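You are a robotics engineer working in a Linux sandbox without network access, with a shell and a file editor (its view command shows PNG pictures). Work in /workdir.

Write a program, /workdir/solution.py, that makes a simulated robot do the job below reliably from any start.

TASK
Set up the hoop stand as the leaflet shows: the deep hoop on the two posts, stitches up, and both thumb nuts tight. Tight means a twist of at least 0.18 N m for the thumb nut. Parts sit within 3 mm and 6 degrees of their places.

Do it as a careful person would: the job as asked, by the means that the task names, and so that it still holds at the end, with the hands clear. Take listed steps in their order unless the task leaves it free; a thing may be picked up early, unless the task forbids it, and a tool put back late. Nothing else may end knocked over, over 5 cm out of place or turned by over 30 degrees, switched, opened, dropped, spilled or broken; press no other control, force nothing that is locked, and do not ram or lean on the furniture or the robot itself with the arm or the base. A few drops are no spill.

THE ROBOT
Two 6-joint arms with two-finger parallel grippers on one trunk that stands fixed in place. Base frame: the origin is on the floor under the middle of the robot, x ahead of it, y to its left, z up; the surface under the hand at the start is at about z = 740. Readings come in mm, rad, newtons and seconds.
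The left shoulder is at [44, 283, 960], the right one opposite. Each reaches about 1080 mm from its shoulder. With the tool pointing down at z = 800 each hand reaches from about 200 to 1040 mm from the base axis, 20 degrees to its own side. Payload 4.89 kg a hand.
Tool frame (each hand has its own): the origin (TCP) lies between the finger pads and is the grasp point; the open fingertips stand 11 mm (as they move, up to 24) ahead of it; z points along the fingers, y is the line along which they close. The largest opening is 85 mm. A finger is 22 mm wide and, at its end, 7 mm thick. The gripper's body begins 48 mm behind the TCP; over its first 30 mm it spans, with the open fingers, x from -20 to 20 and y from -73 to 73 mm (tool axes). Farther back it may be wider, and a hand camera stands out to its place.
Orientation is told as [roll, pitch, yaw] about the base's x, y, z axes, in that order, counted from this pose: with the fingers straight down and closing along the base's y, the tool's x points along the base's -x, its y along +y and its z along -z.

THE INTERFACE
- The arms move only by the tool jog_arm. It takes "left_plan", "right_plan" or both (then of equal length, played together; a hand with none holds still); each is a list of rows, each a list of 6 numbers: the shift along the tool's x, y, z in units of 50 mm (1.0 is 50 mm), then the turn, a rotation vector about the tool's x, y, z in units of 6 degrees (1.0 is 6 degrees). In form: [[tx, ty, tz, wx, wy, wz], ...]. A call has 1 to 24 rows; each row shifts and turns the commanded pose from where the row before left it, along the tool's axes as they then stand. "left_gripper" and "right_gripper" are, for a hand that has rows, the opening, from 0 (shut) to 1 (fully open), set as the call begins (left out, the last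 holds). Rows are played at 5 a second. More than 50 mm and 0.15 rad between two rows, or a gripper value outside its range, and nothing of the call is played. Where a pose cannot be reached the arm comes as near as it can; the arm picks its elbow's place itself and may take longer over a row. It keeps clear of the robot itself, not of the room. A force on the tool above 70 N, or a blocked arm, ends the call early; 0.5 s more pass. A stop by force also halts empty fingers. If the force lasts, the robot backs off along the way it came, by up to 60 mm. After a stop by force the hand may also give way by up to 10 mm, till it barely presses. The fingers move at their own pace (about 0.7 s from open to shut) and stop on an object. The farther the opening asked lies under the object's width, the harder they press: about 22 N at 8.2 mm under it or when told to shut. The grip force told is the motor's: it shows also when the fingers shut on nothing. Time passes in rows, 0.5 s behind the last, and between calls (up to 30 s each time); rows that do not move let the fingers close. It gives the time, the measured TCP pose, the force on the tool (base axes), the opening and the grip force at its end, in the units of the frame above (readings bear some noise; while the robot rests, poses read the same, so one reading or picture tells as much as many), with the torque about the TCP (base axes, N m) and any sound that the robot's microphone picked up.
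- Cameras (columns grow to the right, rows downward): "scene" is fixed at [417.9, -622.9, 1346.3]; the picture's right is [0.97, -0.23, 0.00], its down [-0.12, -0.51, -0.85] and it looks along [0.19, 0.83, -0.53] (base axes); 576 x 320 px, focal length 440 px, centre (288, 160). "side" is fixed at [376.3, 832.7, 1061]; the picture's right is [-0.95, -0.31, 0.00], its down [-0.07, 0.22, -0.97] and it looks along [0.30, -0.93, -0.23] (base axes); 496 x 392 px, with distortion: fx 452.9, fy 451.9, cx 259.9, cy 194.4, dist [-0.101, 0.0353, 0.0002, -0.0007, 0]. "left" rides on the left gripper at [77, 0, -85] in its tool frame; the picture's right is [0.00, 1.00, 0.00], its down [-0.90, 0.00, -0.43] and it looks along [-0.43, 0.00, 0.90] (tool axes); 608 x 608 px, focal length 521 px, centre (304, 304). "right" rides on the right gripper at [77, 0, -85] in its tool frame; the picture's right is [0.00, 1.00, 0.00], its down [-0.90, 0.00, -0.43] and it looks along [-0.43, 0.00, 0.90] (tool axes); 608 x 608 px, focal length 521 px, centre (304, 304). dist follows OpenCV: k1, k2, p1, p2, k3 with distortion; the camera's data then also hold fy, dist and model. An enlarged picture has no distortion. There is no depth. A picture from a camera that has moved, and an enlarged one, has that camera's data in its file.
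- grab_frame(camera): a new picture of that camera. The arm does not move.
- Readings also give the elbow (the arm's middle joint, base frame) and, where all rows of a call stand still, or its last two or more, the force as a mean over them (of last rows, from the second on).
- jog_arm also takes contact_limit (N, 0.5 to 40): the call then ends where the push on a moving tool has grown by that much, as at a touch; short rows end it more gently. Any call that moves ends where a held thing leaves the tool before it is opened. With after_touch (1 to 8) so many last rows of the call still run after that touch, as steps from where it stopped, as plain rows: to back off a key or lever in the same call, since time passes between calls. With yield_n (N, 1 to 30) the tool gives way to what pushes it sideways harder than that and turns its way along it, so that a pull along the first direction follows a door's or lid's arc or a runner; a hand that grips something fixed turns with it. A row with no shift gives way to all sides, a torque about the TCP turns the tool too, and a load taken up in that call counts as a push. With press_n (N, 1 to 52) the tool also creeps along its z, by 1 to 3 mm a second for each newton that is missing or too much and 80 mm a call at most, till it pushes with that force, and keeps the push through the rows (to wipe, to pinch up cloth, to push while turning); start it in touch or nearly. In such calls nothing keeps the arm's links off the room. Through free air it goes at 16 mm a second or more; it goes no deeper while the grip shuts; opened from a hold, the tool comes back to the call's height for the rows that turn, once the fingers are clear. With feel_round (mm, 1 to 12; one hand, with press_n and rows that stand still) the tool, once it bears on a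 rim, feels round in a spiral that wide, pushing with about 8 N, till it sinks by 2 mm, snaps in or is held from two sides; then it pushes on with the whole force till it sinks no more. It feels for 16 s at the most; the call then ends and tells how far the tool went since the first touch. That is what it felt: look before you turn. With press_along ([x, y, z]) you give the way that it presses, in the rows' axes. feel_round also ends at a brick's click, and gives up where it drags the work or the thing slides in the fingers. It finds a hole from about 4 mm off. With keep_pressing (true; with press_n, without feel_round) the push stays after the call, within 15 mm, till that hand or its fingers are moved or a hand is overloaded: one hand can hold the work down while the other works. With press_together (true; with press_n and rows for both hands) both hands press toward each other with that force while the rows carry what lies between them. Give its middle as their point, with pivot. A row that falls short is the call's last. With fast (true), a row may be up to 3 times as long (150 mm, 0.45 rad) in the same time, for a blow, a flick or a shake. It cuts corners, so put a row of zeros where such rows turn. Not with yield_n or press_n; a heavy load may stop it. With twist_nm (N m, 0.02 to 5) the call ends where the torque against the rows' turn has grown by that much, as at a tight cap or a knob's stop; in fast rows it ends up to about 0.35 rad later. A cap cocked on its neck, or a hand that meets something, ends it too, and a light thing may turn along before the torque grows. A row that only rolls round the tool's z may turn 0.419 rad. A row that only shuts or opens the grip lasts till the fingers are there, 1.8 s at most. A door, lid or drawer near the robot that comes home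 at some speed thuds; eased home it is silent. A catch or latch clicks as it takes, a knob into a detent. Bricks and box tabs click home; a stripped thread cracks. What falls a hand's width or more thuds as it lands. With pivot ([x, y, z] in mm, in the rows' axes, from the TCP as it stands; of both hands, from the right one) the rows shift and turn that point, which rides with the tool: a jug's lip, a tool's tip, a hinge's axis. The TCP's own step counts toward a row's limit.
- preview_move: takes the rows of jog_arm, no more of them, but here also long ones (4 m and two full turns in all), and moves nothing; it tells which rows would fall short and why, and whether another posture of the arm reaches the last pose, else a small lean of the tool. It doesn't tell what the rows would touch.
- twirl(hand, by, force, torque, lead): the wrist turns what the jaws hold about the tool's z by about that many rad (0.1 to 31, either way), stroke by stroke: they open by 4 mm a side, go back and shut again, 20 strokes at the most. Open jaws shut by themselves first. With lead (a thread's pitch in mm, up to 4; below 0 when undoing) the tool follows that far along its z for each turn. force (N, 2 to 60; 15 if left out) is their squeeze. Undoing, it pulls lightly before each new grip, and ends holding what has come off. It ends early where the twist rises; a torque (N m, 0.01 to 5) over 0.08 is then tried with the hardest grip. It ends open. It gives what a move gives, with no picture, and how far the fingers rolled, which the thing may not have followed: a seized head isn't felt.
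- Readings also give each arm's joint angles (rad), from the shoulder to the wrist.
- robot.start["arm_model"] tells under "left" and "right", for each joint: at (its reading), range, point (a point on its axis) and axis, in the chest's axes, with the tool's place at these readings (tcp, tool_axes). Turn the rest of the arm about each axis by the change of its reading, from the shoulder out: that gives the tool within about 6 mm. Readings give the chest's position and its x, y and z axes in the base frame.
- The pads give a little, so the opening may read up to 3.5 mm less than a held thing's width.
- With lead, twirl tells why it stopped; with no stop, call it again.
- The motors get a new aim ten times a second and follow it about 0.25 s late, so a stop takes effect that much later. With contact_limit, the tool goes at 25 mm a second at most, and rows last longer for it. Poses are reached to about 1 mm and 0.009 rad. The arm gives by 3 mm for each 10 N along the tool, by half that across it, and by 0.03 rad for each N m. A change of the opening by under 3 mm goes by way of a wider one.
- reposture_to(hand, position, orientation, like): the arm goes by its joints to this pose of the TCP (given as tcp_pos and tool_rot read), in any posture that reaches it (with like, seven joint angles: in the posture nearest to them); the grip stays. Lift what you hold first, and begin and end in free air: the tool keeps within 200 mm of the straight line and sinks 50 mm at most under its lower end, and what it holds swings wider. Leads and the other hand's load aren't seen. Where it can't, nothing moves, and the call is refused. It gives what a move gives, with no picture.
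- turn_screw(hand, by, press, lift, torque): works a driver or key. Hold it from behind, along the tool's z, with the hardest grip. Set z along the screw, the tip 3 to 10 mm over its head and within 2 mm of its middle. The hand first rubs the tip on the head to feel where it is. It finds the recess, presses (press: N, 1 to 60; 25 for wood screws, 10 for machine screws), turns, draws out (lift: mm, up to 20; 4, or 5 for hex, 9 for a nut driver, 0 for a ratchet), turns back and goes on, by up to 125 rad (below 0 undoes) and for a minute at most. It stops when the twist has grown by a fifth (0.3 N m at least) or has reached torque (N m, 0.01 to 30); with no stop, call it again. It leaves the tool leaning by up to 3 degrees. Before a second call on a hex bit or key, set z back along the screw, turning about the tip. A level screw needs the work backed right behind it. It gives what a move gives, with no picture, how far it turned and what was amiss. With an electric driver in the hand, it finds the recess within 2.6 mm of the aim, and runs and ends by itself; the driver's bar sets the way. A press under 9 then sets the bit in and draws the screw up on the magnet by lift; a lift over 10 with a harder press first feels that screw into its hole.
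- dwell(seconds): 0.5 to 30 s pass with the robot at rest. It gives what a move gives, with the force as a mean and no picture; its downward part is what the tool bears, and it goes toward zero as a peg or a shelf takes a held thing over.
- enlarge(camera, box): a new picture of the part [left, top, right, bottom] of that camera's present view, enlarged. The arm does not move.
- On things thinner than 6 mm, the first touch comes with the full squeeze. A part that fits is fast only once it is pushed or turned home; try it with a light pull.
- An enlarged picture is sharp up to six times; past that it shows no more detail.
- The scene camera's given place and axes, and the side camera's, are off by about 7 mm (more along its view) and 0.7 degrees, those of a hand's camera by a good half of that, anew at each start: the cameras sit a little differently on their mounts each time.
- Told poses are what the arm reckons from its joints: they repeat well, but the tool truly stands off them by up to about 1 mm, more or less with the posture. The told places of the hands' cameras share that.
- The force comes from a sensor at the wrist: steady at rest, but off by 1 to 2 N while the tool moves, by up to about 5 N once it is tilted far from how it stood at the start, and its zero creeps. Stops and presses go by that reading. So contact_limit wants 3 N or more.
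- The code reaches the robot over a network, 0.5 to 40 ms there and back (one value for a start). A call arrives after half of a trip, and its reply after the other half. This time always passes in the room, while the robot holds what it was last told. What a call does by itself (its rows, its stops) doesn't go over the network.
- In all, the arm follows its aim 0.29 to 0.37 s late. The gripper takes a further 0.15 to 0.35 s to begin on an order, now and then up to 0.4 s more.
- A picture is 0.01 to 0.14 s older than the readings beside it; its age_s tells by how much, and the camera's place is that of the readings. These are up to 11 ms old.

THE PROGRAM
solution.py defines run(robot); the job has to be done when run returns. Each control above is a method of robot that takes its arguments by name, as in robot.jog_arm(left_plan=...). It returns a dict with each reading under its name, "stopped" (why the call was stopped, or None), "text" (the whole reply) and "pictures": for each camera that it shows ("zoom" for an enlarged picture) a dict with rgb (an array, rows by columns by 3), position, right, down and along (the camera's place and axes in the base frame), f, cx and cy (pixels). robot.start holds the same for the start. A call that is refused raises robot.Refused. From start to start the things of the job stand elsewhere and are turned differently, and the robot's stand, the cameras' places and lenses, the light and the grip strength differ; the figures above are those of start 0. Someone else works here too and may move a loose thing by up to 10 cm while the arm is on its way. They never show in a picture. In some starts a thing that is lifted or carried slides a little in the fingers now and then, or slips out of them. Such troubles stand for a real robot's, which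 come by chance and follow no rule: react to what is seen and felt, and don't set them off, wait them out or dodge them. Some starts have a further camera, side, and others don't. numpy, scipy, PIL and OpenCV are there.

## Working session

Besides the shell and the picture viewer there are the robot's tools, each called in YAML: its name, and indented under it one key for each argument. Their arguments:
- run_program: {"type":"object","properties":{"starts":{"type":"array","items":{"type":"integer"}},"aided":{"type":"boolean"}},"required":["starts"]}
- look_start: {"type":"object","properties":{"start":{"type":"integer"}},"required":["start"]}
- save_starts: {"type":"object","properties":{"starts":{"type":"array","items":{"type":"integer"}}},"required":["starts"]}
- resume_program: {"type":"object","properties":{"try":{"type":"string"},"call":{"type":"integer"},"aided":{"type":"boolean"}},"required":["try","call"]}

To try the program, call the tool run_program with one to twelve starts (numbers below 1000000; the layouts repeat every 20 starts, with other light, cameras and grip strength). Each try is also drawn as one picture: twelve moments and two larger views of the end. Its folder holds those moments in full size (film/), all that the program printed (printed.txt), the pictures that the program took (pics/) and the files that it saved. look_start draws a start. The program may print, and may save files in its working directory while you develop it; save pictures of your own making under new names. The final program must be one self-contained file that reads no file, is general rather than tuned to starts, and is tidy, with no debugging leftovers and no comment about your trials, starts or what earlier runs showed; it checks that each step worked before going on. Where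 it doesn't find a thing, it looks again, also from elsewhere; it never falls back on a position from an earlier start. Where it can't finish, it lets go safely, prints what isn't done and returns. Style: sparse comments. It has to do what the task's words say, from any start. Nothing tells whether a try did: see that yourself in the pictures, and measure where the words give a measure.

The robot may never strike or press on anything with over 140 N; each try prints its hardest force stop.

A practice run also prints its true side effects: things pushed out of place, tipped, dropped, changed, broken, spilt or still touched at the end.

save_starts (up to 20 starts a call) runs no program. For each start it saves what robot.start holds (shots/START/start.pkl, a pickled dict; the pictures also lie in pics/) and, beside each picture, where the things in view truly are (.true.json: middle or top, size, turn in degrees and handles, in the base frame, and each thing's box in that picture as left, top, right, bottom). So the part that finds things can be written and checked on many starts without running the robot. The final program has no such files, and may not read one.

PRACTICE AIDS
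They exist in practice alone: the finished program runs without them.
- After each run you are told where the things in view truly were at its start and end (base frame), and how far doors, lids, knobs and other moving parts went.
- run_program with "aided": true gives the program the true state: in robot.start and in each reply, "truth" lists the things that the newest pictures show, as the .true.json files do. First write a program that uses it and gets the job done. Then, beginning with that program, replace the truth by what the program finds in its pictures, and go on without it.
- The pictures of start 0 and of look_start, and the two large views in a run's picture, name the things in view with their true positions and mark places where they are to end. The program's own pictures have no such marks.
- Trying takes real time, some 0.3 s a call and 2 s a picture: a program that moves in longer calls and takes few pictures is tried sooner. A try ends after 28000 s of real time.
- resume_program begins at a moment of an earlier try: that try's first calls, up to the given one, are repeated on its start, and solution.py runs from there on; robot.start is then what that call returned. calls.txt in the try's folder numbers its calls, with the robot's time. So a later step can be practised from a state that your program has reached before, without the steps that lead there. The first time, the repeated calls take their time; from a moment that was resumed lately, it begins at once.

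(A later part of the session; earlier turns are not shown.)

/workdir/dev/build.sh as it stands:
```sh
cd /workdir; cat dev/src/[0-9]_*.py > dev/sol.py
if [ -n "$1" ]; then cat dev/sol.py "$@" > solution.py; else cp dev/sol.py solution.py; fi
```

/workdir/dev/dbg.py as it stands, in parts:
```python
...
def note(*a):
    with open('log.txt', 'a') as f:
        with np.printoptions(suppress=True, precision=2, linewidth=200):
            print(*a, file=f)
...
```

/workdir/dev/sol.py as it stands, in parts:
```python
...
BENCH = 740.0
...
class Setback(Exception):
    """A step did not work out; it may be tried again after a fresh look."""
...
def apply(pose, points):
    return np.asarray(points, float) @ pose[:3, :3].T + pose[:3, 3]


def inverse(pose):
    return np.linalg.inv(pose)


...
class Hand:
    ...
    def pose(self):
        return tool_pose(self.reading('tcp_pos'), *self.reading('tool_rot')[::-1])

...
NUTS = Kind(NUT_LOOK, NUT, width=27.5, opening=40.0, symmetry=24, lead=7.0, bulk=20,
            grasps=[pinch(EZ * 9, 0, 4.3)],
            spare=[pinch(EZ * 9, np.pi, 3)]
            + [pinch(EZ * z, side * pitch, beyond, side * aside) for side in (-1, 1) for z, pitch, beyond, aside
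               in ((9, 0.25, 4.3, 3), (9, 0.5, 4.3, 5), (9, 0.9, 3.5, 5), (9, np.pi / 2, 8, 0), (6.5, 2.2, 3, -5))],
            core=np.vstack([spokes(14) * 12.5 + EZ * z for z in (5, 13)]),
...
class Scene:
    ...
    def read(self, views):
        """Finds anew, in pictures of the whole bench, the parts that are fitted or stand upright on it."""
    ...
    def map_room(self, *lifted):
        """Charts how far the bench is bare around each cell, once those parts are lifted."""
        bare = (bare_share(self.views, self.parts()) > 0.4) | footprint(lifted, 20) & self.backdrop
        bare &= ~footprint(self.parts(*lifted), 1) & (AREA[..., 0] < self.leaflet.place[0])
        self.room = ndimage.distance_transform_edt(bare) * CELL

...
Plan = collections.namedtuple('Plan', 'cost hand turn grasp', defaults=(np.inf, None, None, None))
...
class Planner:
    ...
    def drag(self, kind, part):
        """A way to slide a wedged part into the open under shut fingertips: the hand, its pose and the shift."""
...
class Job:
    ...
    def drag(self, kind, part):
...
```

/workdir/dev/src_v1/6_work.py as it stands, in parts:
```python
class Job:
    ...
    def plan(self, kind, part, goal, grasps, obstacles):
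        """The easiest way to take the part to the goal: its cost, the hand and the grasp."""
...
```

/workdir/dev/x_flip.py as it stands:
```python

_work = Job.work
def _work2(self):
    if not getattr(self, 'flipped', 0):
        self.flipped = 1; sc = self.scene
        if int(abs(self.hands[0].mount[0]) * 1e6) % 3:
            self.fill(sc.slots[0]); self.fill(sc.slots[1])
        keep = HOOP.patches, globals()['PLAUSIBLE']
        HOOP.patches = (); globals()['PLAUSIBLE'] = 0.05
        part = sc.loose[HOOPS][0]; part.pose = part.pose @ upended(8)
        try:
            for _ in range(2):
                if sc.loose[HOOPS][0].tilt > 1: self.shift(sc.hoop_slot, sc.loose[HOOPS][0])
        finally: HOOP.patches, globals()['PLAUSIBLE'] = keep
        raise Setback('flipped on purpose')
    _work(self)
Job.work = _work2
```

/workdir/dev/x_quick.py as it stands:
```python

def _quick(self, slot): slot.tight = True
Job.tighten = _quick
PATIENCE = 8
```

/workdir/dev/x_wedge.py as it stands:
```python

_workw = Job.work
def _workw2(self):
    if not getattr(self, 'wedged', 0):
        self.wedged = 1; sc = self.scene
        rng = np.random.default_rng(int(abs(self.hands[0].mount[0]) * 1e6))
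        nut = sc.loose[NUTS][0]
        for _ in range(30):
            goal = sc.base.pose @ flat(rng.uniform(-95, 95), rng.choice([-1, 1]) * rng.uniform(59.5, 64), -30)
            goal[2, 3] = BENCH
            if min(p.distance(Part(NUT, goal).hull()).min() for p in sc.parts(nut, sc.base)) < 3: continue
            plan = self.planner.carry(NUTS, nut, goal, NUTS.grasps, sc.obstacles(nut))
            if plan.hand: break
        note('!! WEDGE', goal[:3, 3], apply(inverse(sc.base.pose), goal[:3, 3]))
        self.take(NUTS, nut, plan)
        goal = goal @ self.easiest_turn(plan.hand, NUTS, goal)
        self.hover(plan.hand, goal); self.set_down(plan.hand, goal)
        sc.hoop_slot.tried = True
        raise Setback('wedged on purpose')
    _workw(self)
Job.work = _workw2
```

run_program:
  starts: [120,1042,1045,1072,1047,1017,1044,1011]
  aided: true

```text
start 120: the program ran to its end; ended at 1076 s after 337 calls; force stops 0; side effects: none; picture: runs/031_start120/film.png
truly, at the start (base frame, mm): hoop stand base middle [733.0, 15.0, 755.0], turned -86.0 degrees; square post middle [575.0, 118.0, 803.0], turned -90.0 degrees; square post middle [575.0, 62.0, 803.0], turned -90.0 degrees; deep embroidery hoop middle [663.0, 236.0, 748.0], turned -10.0 degrees; thumb nut middle [629.0, 21.0, 747.0], turned 81.0 degrees; thumb nut middle [639.0, -48.0, 747.0], turned 84.0 degrees; bearing ring middle [565.0, -310.0, 745.0], turned -90.0 degrees; notched arm middle [690.0, -227.0, 750.0], turned 180.0 degrees; notched arm middle [690.0, -169.0, 750.0], turned -180.0 degrees; red tape gun middle [714.0, 452.0, 769.0], turned 10.0 degrees; bearing ring middle [565.0, -380.0, 745.0], turned -90.0 degrees; swift knob middle [565.0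, -453.0, 752.0], turned -90.0 degrees; swift foot middle [735.0, -395.0, 789.0], turned -90.0 degrees; brown carton right wall middle [670.0, 630.0, 744.0], turned to 2.0 degrees (shut 90.0, open 0.0); brown carton right bottom flap middle [590.0, 630.0, 744.0], turned to -0.0 degrees (shut 90.0, open 0.0); brown carton right top flap middle [750.0, 630.0, 744.0], turned to -0.0 degrees (shut 90.0, open 0.0)
truly, at the end (base frame, mm): hoop stand base middle [733.0, 15.0, 755.0], turned -86.0 degrees; square post middle [740.0, -73.0, 813.0], turned -87.0 degrees; square post middle [726.0, 103.0, 813.0], turned 92.0 degrees; deep embroidery hoop middle [738.0, 15.0, 863.0], turned -85.0 degrees; thumb nut middle [726.0, 103.0, 876.0], turned -21.0 degrees; thumb nut middle [740.0, -73.0, 876.0], turned -100.0 degrees; swift peg middle [585.0, -575.0, 786.0], turned -90.0 degrees; swift knob middle [565.0, -453.0, 752.0], turned -90.0 degrees; swift peg middle [635.0, -575.0, 786.0], turned -90.0 degrees; bearing ring middle [565.0, -380.0, 745.0], turned -90.0 degrees; brown carton right bottom flap middle [590.0, 630.0, 744.0], turned to -0.0 degrees (shut 90.0, open 0.0); bearing ring middle [565.0, -310.0, 745.0], turned -90.0 degrees; swift peg middle [685.0, -575.0, 786.0], turned -90.0 degrees; brown carton back bottom flap middle [586.0, 660.0, 751.0], turned to 0.0 degrees (shut 90.0, open 0.0); swift peg middle [735.0, -575.0, 786.0], turned -90.0 degrees; red tape gun middle [714.0, 452.0, 769.0], turned 10.0 degrees
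truly, parts that move: brown carton right wall turns from 90 (shut) to 0 (open) degrees: 2 at the start, 2 to 2 on the way, 2 at the end; brown carton right bottom flap turns from 90 (shut) to 0 (open) degrees: -0 at the start, -0 to -0 on the way, -0 at the end; brown carton right top flap turns from 90 (shut) to 0 (open) degrees: -0 at the start, -0 to -0 on the way, -0 at the end; brown carton back bottom flap turns from 90 (shut) to 0 (open) degrees: 0 at the start, 0 to 0 on the way, 0 at the end; brown carton back wall turns from 90 (shut) to 0 (open) degrees: 178 at the start, 178 to 178 on the way, 178 at the end
Setback: the fingers missed the thumb nut.
The hoop stand is set up.

start 1042: the program ran to its end; ended at 1046 s after 335 calls; force stops 0; side effects: none; picture: runs/031_start1042/film.png
truly, at the start (base frame, mm): hoop stand base middle [700.0, 54.0, 755.0], turned 80.0 degrees; square post middle [475.0, 168.0, 803.0], turned -90.0 degrees; square post middle [475.0, 112.0, 803.0], turned -90.0 degrees; deep embroidery hoop middle [571.0, 317.0, 748.0], turned 0.0 degrees; thumb nut middle [547.0, 125.0, 747.0], turned -138.0 degrees; thumb nut middle [604.0, 127.0, 747.0], turned 27.0 degrees; notched arm middle [590.0, -177.0, 750.0], turned 180.0 degrees; notched arm middle [590.0, -119.0, 750.0], turned -180.0 degrees; bearing ring middle [465.0, -260.0, 745.0], turned -90.0 degrees; swift foot middle [635.0, -345.0, 789.0], turned -90.0 degrees; red tape gun middle [614.0, 502.0, 769.0], turned 10.0 degrees; bearing ring middle [465.0, -330.0, 745.0], turned -90.0 degrees; skein swift leaflet middle [884.0, -325.0, 873.0], turned -90.0 degrees; swift knob middle [465.0, -403.0, 752.0], turned -90.0 degrees; hoop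 stand leaflet middle [884.0, 170.0, 873.0], turned -90.0 degrees; swift peg middle [585.0, -525.0, 786.0], turned -90.0 degrees
truly, at the end (base frame, mm): hoop stand base middle [700.0, 54.0, 755.0], turned 80.0 degrees; square post middle [685.0, -33.0, 814.0], turned -102.0 degrees; square post middle [715.0, 141.0, 814.0], turned 78.0 degrees; deep embroidery hoop middle [705.0, 53.0, 863.0], turned -99.0 degrees; thumb nut middle [685.0, -33.0, 876.0], turned 144.0 degrees; thumb nut middle [715.0, 141.0, 876.0], turned -93.0 degrees; swift peg middle [485.0, -525.0, 786.0], turned -90.0 degrees; swift peg middle [535.0, -525.0, 786.0], turned -90.0 degrees; swift peg middle [585.0, -525.0, 786.0], turned -90.0 degrees; swift knob middle [465.0, -403.0, 752.0], turned -90.0 degrees; swift peg middle [635.0, -525.0, 786.0], turned -90.0 degrees; bearing ring middle [465.0, -330.0, 745.0], turned -90.0 degrees; red tape gun middle [614.0, 502.0, 769.0], turned 10.0 degrees; brown carton right bottom flap middle [490.0, 680.0, 744.0], turned to -0.0 degrees (shut 90.0, open 0.0); bearing ring middle [465.0, -260.0, 745.0], turned -90.0 degrees; brown carton back bottom flap middle [486.0, 710.0, 751.0], turned to 0.0 degrees (shut 90.0, open 0.0)
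truly, parts that move: brown carton right bottom flap turns from 90 (shut) to 0 (open) degrees: -0 at the start, -0 to -0 on the way, -0 at the end; brown carton back bottom flap turns from 90 (shut) to 0 (open) degrees: 0 at the start, 0 to 0 on the way, 0 at the end; brown carton back wall turns from 90 (shut) to 0 (open) degrees: 178 at the start, 178 to 178 on the way, 178 at the end; brown carton back top flap turns from 90 (shut) to 0 (open) degrees: 0 at the start, 0 to 0 on the way, 0 at the end
Setback: the thumb nut did not stay in its place.
The hoop stand is set up.

start 1045: the program ran to its end; ended at 1017 s after 322 calls; force stops 0; side effects: none; picture: runs/031_start1045/film.png
truly, at the start (base frame, mm): hoop stand base middle [788.0, -66.0, 755.0], turned -92.0 degrees; square post middle [575.0, 68.0, 803.0], turned -90.0 degrees; square post middle [575.0, 12.0, 803.0], turned -90.0 degrees; deep embroidery hoop middle [631.0, 202.0, 748.0], turned 6.0 degrees; thumb nut middle [589.0, -94.0, 747.0], turned 61.0 degrees; thumb nut middle [650.0, 26.0, 747.0], turned -20.0 degrees; notched arm middle [690.0, -277.0, 750.0], turned -180.0 degrees; notched arm middle [690.0, -219.0, 750.0], turned -180.0 degrees; swift foot middle [735.0, -445.0, 789.0], turned -90.0 degrees; bearing ring middle [565.0, -360.0, 745.0], turned -90.0 degrees; bearing ring middle [565.0, -430.0, 745.0], turned -90.0 degrees; red tape gun middle [714.0, 402.0, 769.0], turned 10.0 degrees; swift knob middle [565.0, -503.0, 752.0], turned -90.0 degrees; skein swift leaflet middle [984.0, -425.0, 873.0], turned -90.0 degrees; swift peg middle [685.0, -625.0, 786.0], turned -90.0 degrees; swift peg middle [635.0, -625.0, 786.0], turned -90.0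 degrees
truly, at the end (base frame, mm): hoop stand base middle [788.0, -66.0, 755.0], turned -92.0 degrees; square post middle [791.0, 22.0, 813.0], turned -95.0 degrees; square post middle [785.0, -154.0, 813.0], turned 85.0 degrees; deep embroidery hoop middle [792.0, -67.0, 863.0], turned -92.0 degrees; thumb nut middle [785.0, -154.0, 876.0], turned 109.0 degrees; thumb nut middle [791.0, 22.0, 876.0], turned 12.0 degrees; swift knob middle [565.0, -503.0, 752.0], turned -90.0 degrees; swift peg middle [585.0, -625.0, 786.0], turned -90.0 degrees; bearing ring middle [565.0, -430.0, 745.0], turned -90.0 degrees; bearing ring middle [565.0, -360.0, 745.0], turned -90.0 degrees; brown carton right bottom flap middle [590.0, 580.0, 744.0], turned to -0.0 degrees (shut 90.0, open 0.0); swift peg middle [635.0, -625.0, 786.0], turned -90.0 degrees; brown carton back bottom flap middle [586.0, 610.0, 751.0], turned to 0.0 degrees (shut 90.0, open 0.0); swift peg middle [685.0, -625.0, 786.0], turned -90.0 degrees; brown carton right wall middle [670.0, 580.0, 744.0], turned to 2.0 degrees (shut 90.0, open 0.0); brown carton back wall middle [670.0, 610.0, 751.0], turned to 178.0 degrees (shut 90.0, open 0.0)
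truly, parts that move: brown carton right bottom flap turns from 90 (shut) to 0 (open) degrees: -0 at the start, -0 to -0 on the way, -0 at the end; brown carton back bottom flap turns from 90 (shut) to 0 (open) degrees: 0 at the start, 0 to 0 on the way, 0 at the end; brown carton right wall turns from 90 (shut) to 0 (open) degrees: 2 at the start, 2 to 2 on the way, 2 at the end; brown carton back wall turns from 90 (shut) to 0 (open) degrees: 178 at the start, 178 to 178 on the way, 178 at the end; brown carton front bottom flap turns from 90 (shut) to 0 (open) degrees: 0 at the start, 0 to 0 on the way, 0 at the end
Setback: the thumb nut did not stay in its place.
The hoop stand is set up.

start 1072: the program ran to its end; ended at 1029 s after 362 calls; force stops 0; side effects: none; picture: runs/031_start1072/film.png
truly, at the start (base frame, mm): hoop stand base middle [658.0, 51.0, 755.0], turned -85.0 degrees; square post middle [575.0, 118.0, 803.0], turned -90.0 degrees; square post middle [575.0, 62.0, 803.0], turned -90.0 degrees; deep embroidery hoop middle [708.0, 260.0, 748.0], turned -1.0 degrees; thumb nut middle [813.0, -44.0, 747.0], turned -14.0 degrees; thumb nut middle [557.0, -16.0, 747.0], turned -27.0 degrees; notched arm middle [690.0, -227.0, 750.0], turned 180.0 degrees; notched arm middle [690.0, -169.0, 750.0], turned -180.0 degrees; bearing ring middle [565.0, -310.0, 745.0], turned -90.0 degrees; red tape gun middle [714.0, 452.0, 769.0], turned 10.0 degrees; bearing ring middle [565.0, -380.0, 745.0], turned -90.0 degrees; swift foot middle [735.0, -395.0, 789.0], turned -90.0 degrees; swift knob middle [565.0, -453.0, 752.0], turned -90.0 degrees; swift peg middle [635.0, -575.0, 786.0], turned -90.0 degrees; brown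 carton right bottom flap middle [590.0, 630.0, 744.0], turned to -0.0 degrees (shut 90.0, open 0.0); swift peg middle [585.0, -575.0, 786.0], turned -90.0 degrees
truly, at the end (base frame, mm): hoop stand base middle [658.0, 51.0, 755.0], turned -85.0 degrees; square post middle [651.0, 139.0, 814.0], turned 92.0 degrees; square post middle [665.0, -36.0, 814.0], turned -87.0 degrees; deep embroidery hoop middle [663.0, 51.0, 863.0], turned -85.0 degrees; thumb nut middle [651.0, 139.0, 876.0], turned 99.0 degrees; thumb nut middle [666.0, -36.0, 876.0], turned 146.0 degrees; swift peg middle [585.0, -575.0, 786.0], turned -90.0 degrees; swift knob middle [565.0, -453.0, 752.0], turned -90.0 degrees; swift peg middle [635.0, -575.0, 786.0], turned -90.0 degrees; bearing ring middle [565.0, -380.0, 745.0], turned -90.0 degrees; bearing ring middle [565.0, -310.0, 745.0], turned -90.0 degrees; swift peg middle [685.0, -575.0, 786.0], turned -90.0 degrees; brown carton right bottom flap middle [590.0, 630.0, 744.0], turned to -0.0 degrees (shut 90.0, open 0.0); brown carton back bottom flap middle [586.0, 660.0, 751.0], turned to 0.0 degrees (shut 90.0, open 0.0); swift peg middle [735.0, -575.0, 786.0], turned -90.0 degrees; brown carton right wall middle [670.0, 630.0, 744.0], turned to 2.0 degrees (shut 90.0, open 0.0)
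truly, parts that move: brown carton right bottom flap turns from 90 (shut) to 0 (open) degrees: -0 at the start, -0 to -0 on the way, -0 at the end; brown carton back bottom flap turns from 90 (shut) to 0 (open) degrees: 0 at the start, 0 to 0 on the way, 0 at the end; brown carton right wall turns from 90 (shut) to 0 (open) degrees: 2 at the start, 2 to 2 on the way, 2 at the end; brown carton back wall turns from 90 (shut) to 0 (open) degrees: 178 at the start, 178 to 178 on the way, 178 at the end; brown carton back top flap turns from 90 (shut) to 0 (open) degrees: 0 at the start, 0 to 0 on the way, 0 at the end
Setback: the thumb nut is not where it was.
The hoop stand is set up.

start 1047: the program ran to its end; ended at 954 s after 319 calls; force stops 0; side effects: none; picture: runs/031_start1047/film.png
truly, at the start (base frame, mm): hoop stand base middle [692.0, -129.0, 755.0], turned -31.0 degrees; square post middle [525.0, 18.0, 803.0], turned -90.0 degrees; square post middle [525.0, -38.0, 803.0], turned -90.0 degrees; deep embroidery hoop middle [642.0, 147.0, 748.0], turned -19.0 degrees; thumb nut middle [588.0, 13.0, 747.0], turned -16.0 degrees; thumb nut middle [526.0, -101.0, 747.0], turned -92.0 degrees; notched arm middle [640.0, -327.0, 750.0], turned -180.0 degrees; notched arm middle [640.0, -269.0, 750.0], turned -180.0 degrees; bearing ring middle [515.0, -410.0, 745.0], turned -90.0 degrees; swift foot middle [685.0, -495.0, 789.0], turned -90.0 degrees; bearing ring middle [515.0, -480.0, 745.0], turned -90.0 degrees; swift knob middle [515.0, -553.0, 752.0], turned -90.0 degrees; red tape gun middle [664.0, 352.0, 769.0], turned 10.0 degrees; skein swift leaflet middle [934.0, -475.0, 873.0], turned -90.0 degrees; swift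 peg middle [585.0, -675.0, 786.0], turned -90.0 degrees; swift peg middle [635.0, -675.0, 786.0], turned -90.0 degrees
truly, at the end (base frame, mm): hoop stand base middle [692.0, -129.0, 755.0], turned -31.0 degrees; square post middle [616.0, -84.0, 813.0], turned -123.0 degrees; square post middle [767.0, -174.0, 813.0], turned 148.0 degrees; deep embroidery hoop middle [695.0, -125.0, 863.0], turned -30.0 degrees; thumb nut middle [616.0, -84.0, 876.0], turned 88.0 degrees; thumb nut middle [767.0, -174.0, 876.0], turned 159.0 degrees; bearing ring middle [515.0, -480.0, 745.0], turned -90.0 degrees; swift knob middle [515.0, -553.0, 752.0], turned -90.0 degrees; bearing ring middle [515.0, -410.0, 745.0], turned -90.0 degrees; brown carton back bottom flap middle [536.0, 560.0, 751.0], turned to 0.0 degrees (shut 90.0, open 0.0); brown carton right bottom flap middle [540.0, 530.0, 744.0], turned to -0.0 degrees (shut 90.0, open 0.0); swift peg middle [535.0, -675.0, 786.0], turned -90.0 degrees; swift peg middle [585.0, -675.0, 786.0], turned -90.0 degrees; brown carton right wall middle [620.0, 530.0, 744.0], turned to 2.0 degrees (shut 90.0, open 0.0); brown carton back wall middle [620.0, 560.0, 751.0], turned to 178.0 degrees (shut 90.0, open 0.0); swift peg middle [635.0, -675.0, 786.0], turned -90.0 degrees
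truly, parts that move: brown carton back bottom flap turns from 90 (shut) to 0 (open) degrees: 0 at the start, 0 to 0 on the way, 0 at the end; brown carton right bottom flap turns from 90 (shut) to 0 (open) degrees: -0 at the start, -0 to -0 on the way, -0 at the end; brown carton right wall turns from 90 (shut) to 0 (open) degrees: 2 at the start, 2 to 2 on the way, 2 at the end; brown carton back wall turns from 90 (shut) to 0 (open) degrees: 178 at the start, 178 to 178 on the way, 178 at the end; brown carton front bottom flap turns from 90 (shut) to 0 (open) degrees: 0 at the start, 0 to 0 on the way, 0 at the end; brown carton left bottom flap turns from 90 (shut) to 0 (open) degrees: 0 at the start, 0 to 0 on the way, 0 at the end; brown carton back top flap turns from 90 (shut) to 0 (open) degrees: 0 at the start, 0 to 0 on the way, 0 at the end; brown carton left wall turns from 90 (shut) to 0 (open) degrees: 2 at the start, 2 to 2 on the way, 2 at the end
Setback: the right hand was stopped in row 6 (right hand): the held thing left the tool; the commanded pose is now the measured one.
The hoop stand is set up.

start 1017: the program ran to its end; ended at 951 s after 311 calls; force stops 0; side effects: none; picture: runs/031_start1017/film.png
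truly, at the start (base frame, mm): hoop stand base middle [787.0, -60.0, 755.0], turned -102.0 degrees; square post middle [575.0, 18.0, 803.0], turned -90.0 degrees; square post middle [575.0, -38.0, 803.0], turned -90.0 degrees; deep embroidery hoop middle [583.0, 151.0, 748.0], turned -3.0 degrees; thumb nut middle [664.0, -21.0, 747.0], turned 110.0 degrees; thumb nut middle [660.0, -158.0, 747.0], turned -130.0 degrees; red tape gun middle [714.0, 352.0, 769.0], turned 10.0 degrees; bearing ring middle [565.0, -410.0, 745.0], turned -90.0 degrees; notched arm middle [690.0, -269.0, 750.0], turned -180.0 degrees; notched arm middle [690.0, -327.0, 750.0], turned 180.0 degrees; bearing ring middle [565.0, -480.0, 745.0], turned -90.0 degrees; swift knob middle [565.0, -553.0, 752.0], turned -90.0 degrees
truly, at the end (base frame, mm): hoop stand base middle [787.0, -60.0, 755.0], turned -102.0 degrees; square post middle [805.0, 26.0, 813.0], turned -104.0 degrees; square post middle [769.0, -146.0, 813.0], turned 76.0 degrees; deep embroidery hoop middle [792.0, -61.0, 863.0], turned -102.0 degrees; thumb nut middle [805.0, 26.0, 876.0], turned -125.0 degrees; thumb nut middle [769.0, -146.0, 876.0], turned -93.0 degrees; bearing ring middle [565.0, -480.0, 745.0], turned -90.0 degrees; swift knob middle [565.0, -553.0, 752.0], turned -90.0 degrees; bearing ring middle [565.0, -410.0, 745.0], turned -90.0 degrees; swift peg middle [585.0, -675.0, 786.0], turned -90.0 degrees; swift peg middle [635.0, -675.0, 786.0], turned -90.0 degrees; brown carton back wall middle [670.0, 560.0, 751.0], turned to 178.0 degrees (shut 90.0, open 0.0); swift peg middle [685.0, -675.0, 786.0], turned -90.0 degrees; swift foot middle [735.0, -495.0, 789.0], turned -90.0 degrees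; notched arm middle [690.0, -327.0, 750.0], turned 180.0 degrees; red tape gun middle [714.0, 352.0, 769.0], turned 10.0 degrees
truly, parts that move: brown carton back wall turns from 90 (shut) to 0 (open) degrees: 178 at the start, 178 to 178 on the way, 178 at the end; brown carton back top flap turns from 90 (shut) to 0 (open) degrees: 0 at the start, 0 to 0 on the way, 0 at the end; brown carton right wall turns from 90 (shut) to 0 (open) degrees: 2 at the start, 2 to 2 on the way, 2 at the end; brown carton right top flap turns from 90 (shut) to 0 (open) degrees: -0 at the start, -0 to -0 on the way, -0 at the end
The hoop stand is set up.

start 1044: the program ran to its end; ended at 895 s after 296 calls; force stops 0; side effects: none; picture: runs/031_start1044/film.png
truly, at the start (base frame, mm): hoop stand base middle [601.0, -12.0, 755.0], turned 49.0 degrees; square post middle [425.0, 118.0, 803.0], turned -90.0 degrees; square post middle [425.0, 62.0, 803.0], turned -90.0 degrees; deep embroidery hoop middle [582.0, 206.0, 748.0], turned 3.0 degrees; thumb nut middle [436.0, -120.0, 747.0], turned 18.0 degrees; thumb nut middle [393.0, -16.0, 747.0], turned -129.0 degrees; notched arm middle [540.0, -227.0, 750.0], turned 180.0 degrees; swift foot middle [585.0, -395.0, 789.0], turned -90.0 degrees; notched arm middle [540.0, -169.0, 750.0], turned -180.0 degrees; skein swift leaflet middle [834.0, -375.0, 873.0], turned -90.0 degrees; bearing ring middle [415.0, -310.0, 745.0], turned -90.0 degrees; hoop stand leaflet middle [834.0, 120.0, 873.0], turned -90.0 degrees; bearing ring middle [415.0, -380.0, 745.0], turned -90.0 degrees; red tape gun middle [564.0, 452.0, 769.0], turned 10.0 degrees
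truly, at the end (base frame, mm): hoop stand base middle [601.0, -12.0, 755.0], turned 49.0 degrees; square post middle [543.0, -78.0, 813.0], turned -133.0 degrees; square post middle [658.0, 54.0, 814.0], turned 47.0 degrees; deep embroidery hoop middle [597.0, -9.0, 863.0], turned 49.0 degrees; thumb nut middle [543.0, -78.0, 876.0], turned -8.0 degrees; thumb nut middle [658.0, 54.0, 876.0], turned -133.0 degrees; swift peg middle [435.0, -575.0, 786.0], turned -90.0 degrees; swift peg middle [485.0, -575.0, 786.0], turned -90.0 degrees; swift peg middle [535.0, -575.0, 786.0], turned -90.0 degrees; swift knob middle [415.0, -453.0, 752.0], turned -90.0 degrees; swift peg middle [585.0, -575.0, 786.0], turned -90.0 degrees; bearing ring middle [415.0, -380.0, 745.0], turned -90.0 degrees; red tape gun middle [564.0, 452.0, 769.0], turned 10.0 degrees; brown carton right bottom flap middle [440.0, 630.0, 744.0], turned to -0.0 degrees (shut 90.0, open 0.0); swift foot middle [585.0, -395.0, 789.0], turned -90.0 degrees; brown carton back bottom flap middle [436.0, 660.0, 751.0], turned to 0.0 degrees (shut 90.0, open 0.0)
truly, parts that move: brown carton right bottom flap turns from 90 (shut) to 0 (open) degrees: -0 at the start, -0 to -0 on the way, -0 at the end; brown carton back bottom flap turns from 90 (shut) to 0 (open) degrees: 0 at the start, 0 to 0 on the way, 0 at the end; brown carton right wall turns from 90 (shut) to 0 (open) degrees: 2 at the start, 2 to 2 on the way, 2 at the end; brown carton back wall turns from 90 (shut) to 0 (open) degrees: 178 at the start, 178 to 178 on the way, 178 at the end; brown carton back top flap turns from 90 (shut) to 0 (open) degrees: 0 at the start, 0 to 0 on the way, 0 at the end; brown carton front bottom flap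 turns from 90 (shut) to 0 (open) degrees: 0 at the start, 0 to 0 on the way, 0 at the end
The hoop stand is set up.

start 1011: the program ran to its end; ended at 1064 s after 349 calls; force stops 0; side effects: none; picture: runs/031_start1011/film.png
truly, at the start (base frame, mm): hoop stand base middle [664.0, 16.0, 755.0], turned 131.0 degrees; square post middle [475.0, 118.0, 803.0], turned -90.0 degrees; square post middle [475.0, 62.0, 803.0], turned -90.0 degrees; deep embroidery hoop middle [634.0, 257.0, 748.0], turned 9.0 degrees; thumb nut middle [517.0, 131.0, 747.0], turned 18.0 degrees; thumb nut middle [448.0, -120.0, 747.0], turned 62.0 degrees; notched arm middle [590.0, -169.0, 750.0], turned -180.0 degrees; notched arm middle [590.0, -227.0, 750.0], turned 180.0 degrees; red tape gun middle [614.0, 452.0, 769.0], turned 10.0 degrees; bearing ring middle [465.0, -310.0, 745.0], turned -90.0 degrees; swift foot middle [635.0, -395.0, 789.0], turned -90.0 degrees; bearing ring middle [465.0, -380.0, 745.0], turned -90.0 degrees; hoop stand leaflet middle [884.0, 120.0, 873.0], turned -90.0 degrees; swift knob middle [465.0, -453.0, 752.0], turned -90.0 degrees; skein swift leaflet middle [884.0, -375.0, 873.0], turned -90.0 degrees
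truly, at the end (base frame, mm): hoop stand base middle [664.0, 16.0, 755.0], turned 131.0 degrees; square post middle [607.0, 82.0, 814.0], turned 38.0 degrees; square post middle [721.0, -51.0, 814.0], turned -51.0 degrees; deep embroidery hoop middle [667.0, 19.0, 863.0], turned -49.0 degrees; thumb nut middle [721.0, -51.0, 876.0], turned -44.0 degrees; thumb nut middle [606.0, 82.0, 876.0], turned 128.0 degrees; swift peg middle [485.0, -575.0, 786.0], turned -90.0 degrees; swift peg middle [535.0, -575.0, 786.0], turned -90.0 degrees; swift knob middle [465.0, -453.0, 752.0], turned -90.0 degrees; swift peg middle [585.0, -575.0, 786.0], turned -90.0 degrees; bearing ring middle [465.0, -380.0, 745.0], turned -90.0 degrees; swift peg middle [635.0, -575.0, 786.0], turned -90.0 degrees; brown carton right bottom flap middle [490.0, 630.0, 744.0], turned to -0.0 degrees (shut 90.0, open 0.0); red tape gun middle [614.0, 452.0, 769.0], turned 10.0 degrees; bearing ring middle [465.0, -310.0, 745.0], turned -90.0 degrees; brown carton back bottom flap middle [486.0, 660.0, 751.0], turned to 0.0 degrees (shut 90.0, open 0.0)
truly, parts that move: brown carton right bottom flap turns from 90 (shut) to 0 (open) degrees: -0 at the start, -0 to -0 on the way, -0 at the end; brown carton back bottom flap turns from 90 (shut) to 0 (open) degrees: 0 at the start, 0 to 0 on the way, 0 at the end; brown carton right wall turns from 90 (shut) to 0 (open) degrees: 2 at the start, 2 to 2 on the way, 2 at the end; brown carton back wall turns from 90 (shut) to 0 (open) degrees: 178 at the start, 178 to 178 on the way, 178 at the end; brown carton back top flap turns from 90 (shut) to 0 (open) degrees: 0 at the start, 0 to 0 on the way, 0 at the end; brown carton front bottom flap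 turns from 90 (shut) to 0 (open) degrees: 0 at the start, 0 to 0 on the way, 0 at the end
Setback: the thumb nut has slipped.
Setback: the right hand was stopped in row 19 (right hand): the held thing left the tool; the commanded pose is now the measured one.
The hoop stand is set up.
```

```bash
cd /workdir; for s in 1042 1045; do grep -B1 'did not stay' runs/031_start$s/log.txt | cut -c1-200; done; grep -B8 -A1 'fingers missed' runs/031_start120/log.txt | cut -c1-220; dev/lg 031_start120 | tail -22 | head -8; dev/lg 031_start1072 | grep -A3 '!!'; echo; cat runs/031*/log.txt | grep -e '^< holds' | sed 's/.*\] \[/[/' | sort | head -12
```

```text
< holds False v52 t[686.0, -33.0, 876.7] r[-0.0, 0.0, 1.403] [0.88 0.57 0.81  nan] 
!! fill the thumb nut did not stay in its place 
< holds False v57 t[790.7, 21.2, 877.2] r[-0.0, 0.0, 1.535] [0.94 0.54 0.9   nan] 
!! fill the thumb nut did not stay in its place 
  view 50 left
  #168 jog_arm l 1 {} t 406.7 [635.6, 104.3, 919.9] [0.009, -0.003, 0.005] F [0.6, 0.2, 0.3] T [-0.01, 0.08, -0.02] w 40.3 0.0  
  #169 jog_arm l 23 {'contact_limit': 4.0} t 412.0 [635.5, 104.9, 807.0] [0.009, -0.003, 0.005] F [0.3, 0.2, 0.5] T [-0.02, 0.05, 0.0] w 40.3 0.1  
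  view 51 left
  #171 jog_arm l 1 {} t 412.9 [635.8, 105.8, 807.0] [0.009, -0.003, 0.005] F [0.4, 0.3, 0.3] T [-0.02, 0.07, -0.01] w 40.3 0.0  
  #172 jog_arm l 8 {'contact_limit': 4.0} t 415.2 [636.1, 105.5, 767.3] [0.009, -0.003, 0.005] F [0.3, 0.0, 0.3] T [0.0, 0.07, -0.01] w 40.3 0.1  
  #173 jog_arm l 3 {'left_gripper': 0.0} t 417.1 [636.1, 105.6, 767.3] [0.009, -0.003, 0.005] F [0.5, 0.2, 0.3] T [-0.02, 0.08, -0.01] w 0.0 25.3  {'left_mean force': [0.36, 0.11, 0.1], 'right_mean force': [-0.65, -0.13,
  #174 jog_arm l 3 {'left_gripper': 0.47} t 419.0 [636.1, 105.6, 767.3] [0.009, -0.003, 0.005] F [0.3, -0.2, 0.0] T [0.04, 0.05, -0.01] w 40.1 0.1  {'left_mean force': [0.34, 0.04, 0.12], 'right_mean force': [-0.59, -0.1
!! take the fingers missed the thumb nut 
> survey 
> take  post p[574,62,760] [4 from 9.451]
< detour ([4 from 8.029],[616,-52,740] z[0,0,1])  
> take  nut t[638,-47,739] [4 from 8.029]
< detour ([4 from 7.974],[636,107,740] z[0,0,1])
> take  nut t[628,21,740] [4 from 7.974]
> take  hoop h[660,232,739] [4 from 12]
> take  nut t[636,107,740] [4 from 7.807]
!! take the fingers missed the nut 
!! take the nut is not where it was v54 t[814,-41,740] [ 0.  0.  0. nan]
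< read 11100 TRUE
> take  nut t[569,-45,740] [4 from 7.915]
> tighten  nut-1

[0.1  0.36 0.14  nan] 
[0.11 0.18 0.29  nan] 
[0.83 0.96 0.92  nan] 
[0.86 0.64 0.93  nan] 
[0.87 0.68 0.83  nan] 
[0.87 0.79 0.94  nan] 
[0.88 0.5  0.78  nan] 
[0.88 0.57 0.81  nan] 
[0.88 0.91 0.94  nan] 
[0.89 0.68 0.95  nan] 
[0.89 0.71 0.81  nan] 
[0.9  0.64 0.77  nan] 
```

```bash
cd /workdir; python3 - <<'EOF'
s=open('dev/x_wedge.py').read()
s=s.replace("            goal[2, 3] = BENCH\n","            goal[2, 3] = BENCH; plan = Plan()\n            if (sc.base.pose[0, 1] * apply(inverse(sc.base.pose), goal[:3, 3])[1]) > 25: continue\n")
s=s.replace("range(30)","range(90)").replace("        note('!! WEDGE'","        if not plan.hand: return _workw(self)\n        note('!! WEDGE'")
s+='''_shiftw = Job.shift
def _shiftw2(self, slot, part):
    if slot.kind is NUTS and self.scene.hoop_slot.filled and not getattr(self, 'dragged', 0):
        self.dragged = 1; self.scene.map_room(part); self.drag(NUTS, part); raise Setback('dragged on purpose')
    _shiftw(self, slot, part)
Job.shift = _shiftw2
'''
open('dev/x_wedge.py','w').write(s)
EOF
sh dev/build.sh dev/dbg.py dev/dbg2.py dev/x_quick.py dev/x_flip.py dev/x_wedge.py
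```

```text
(no output)
```

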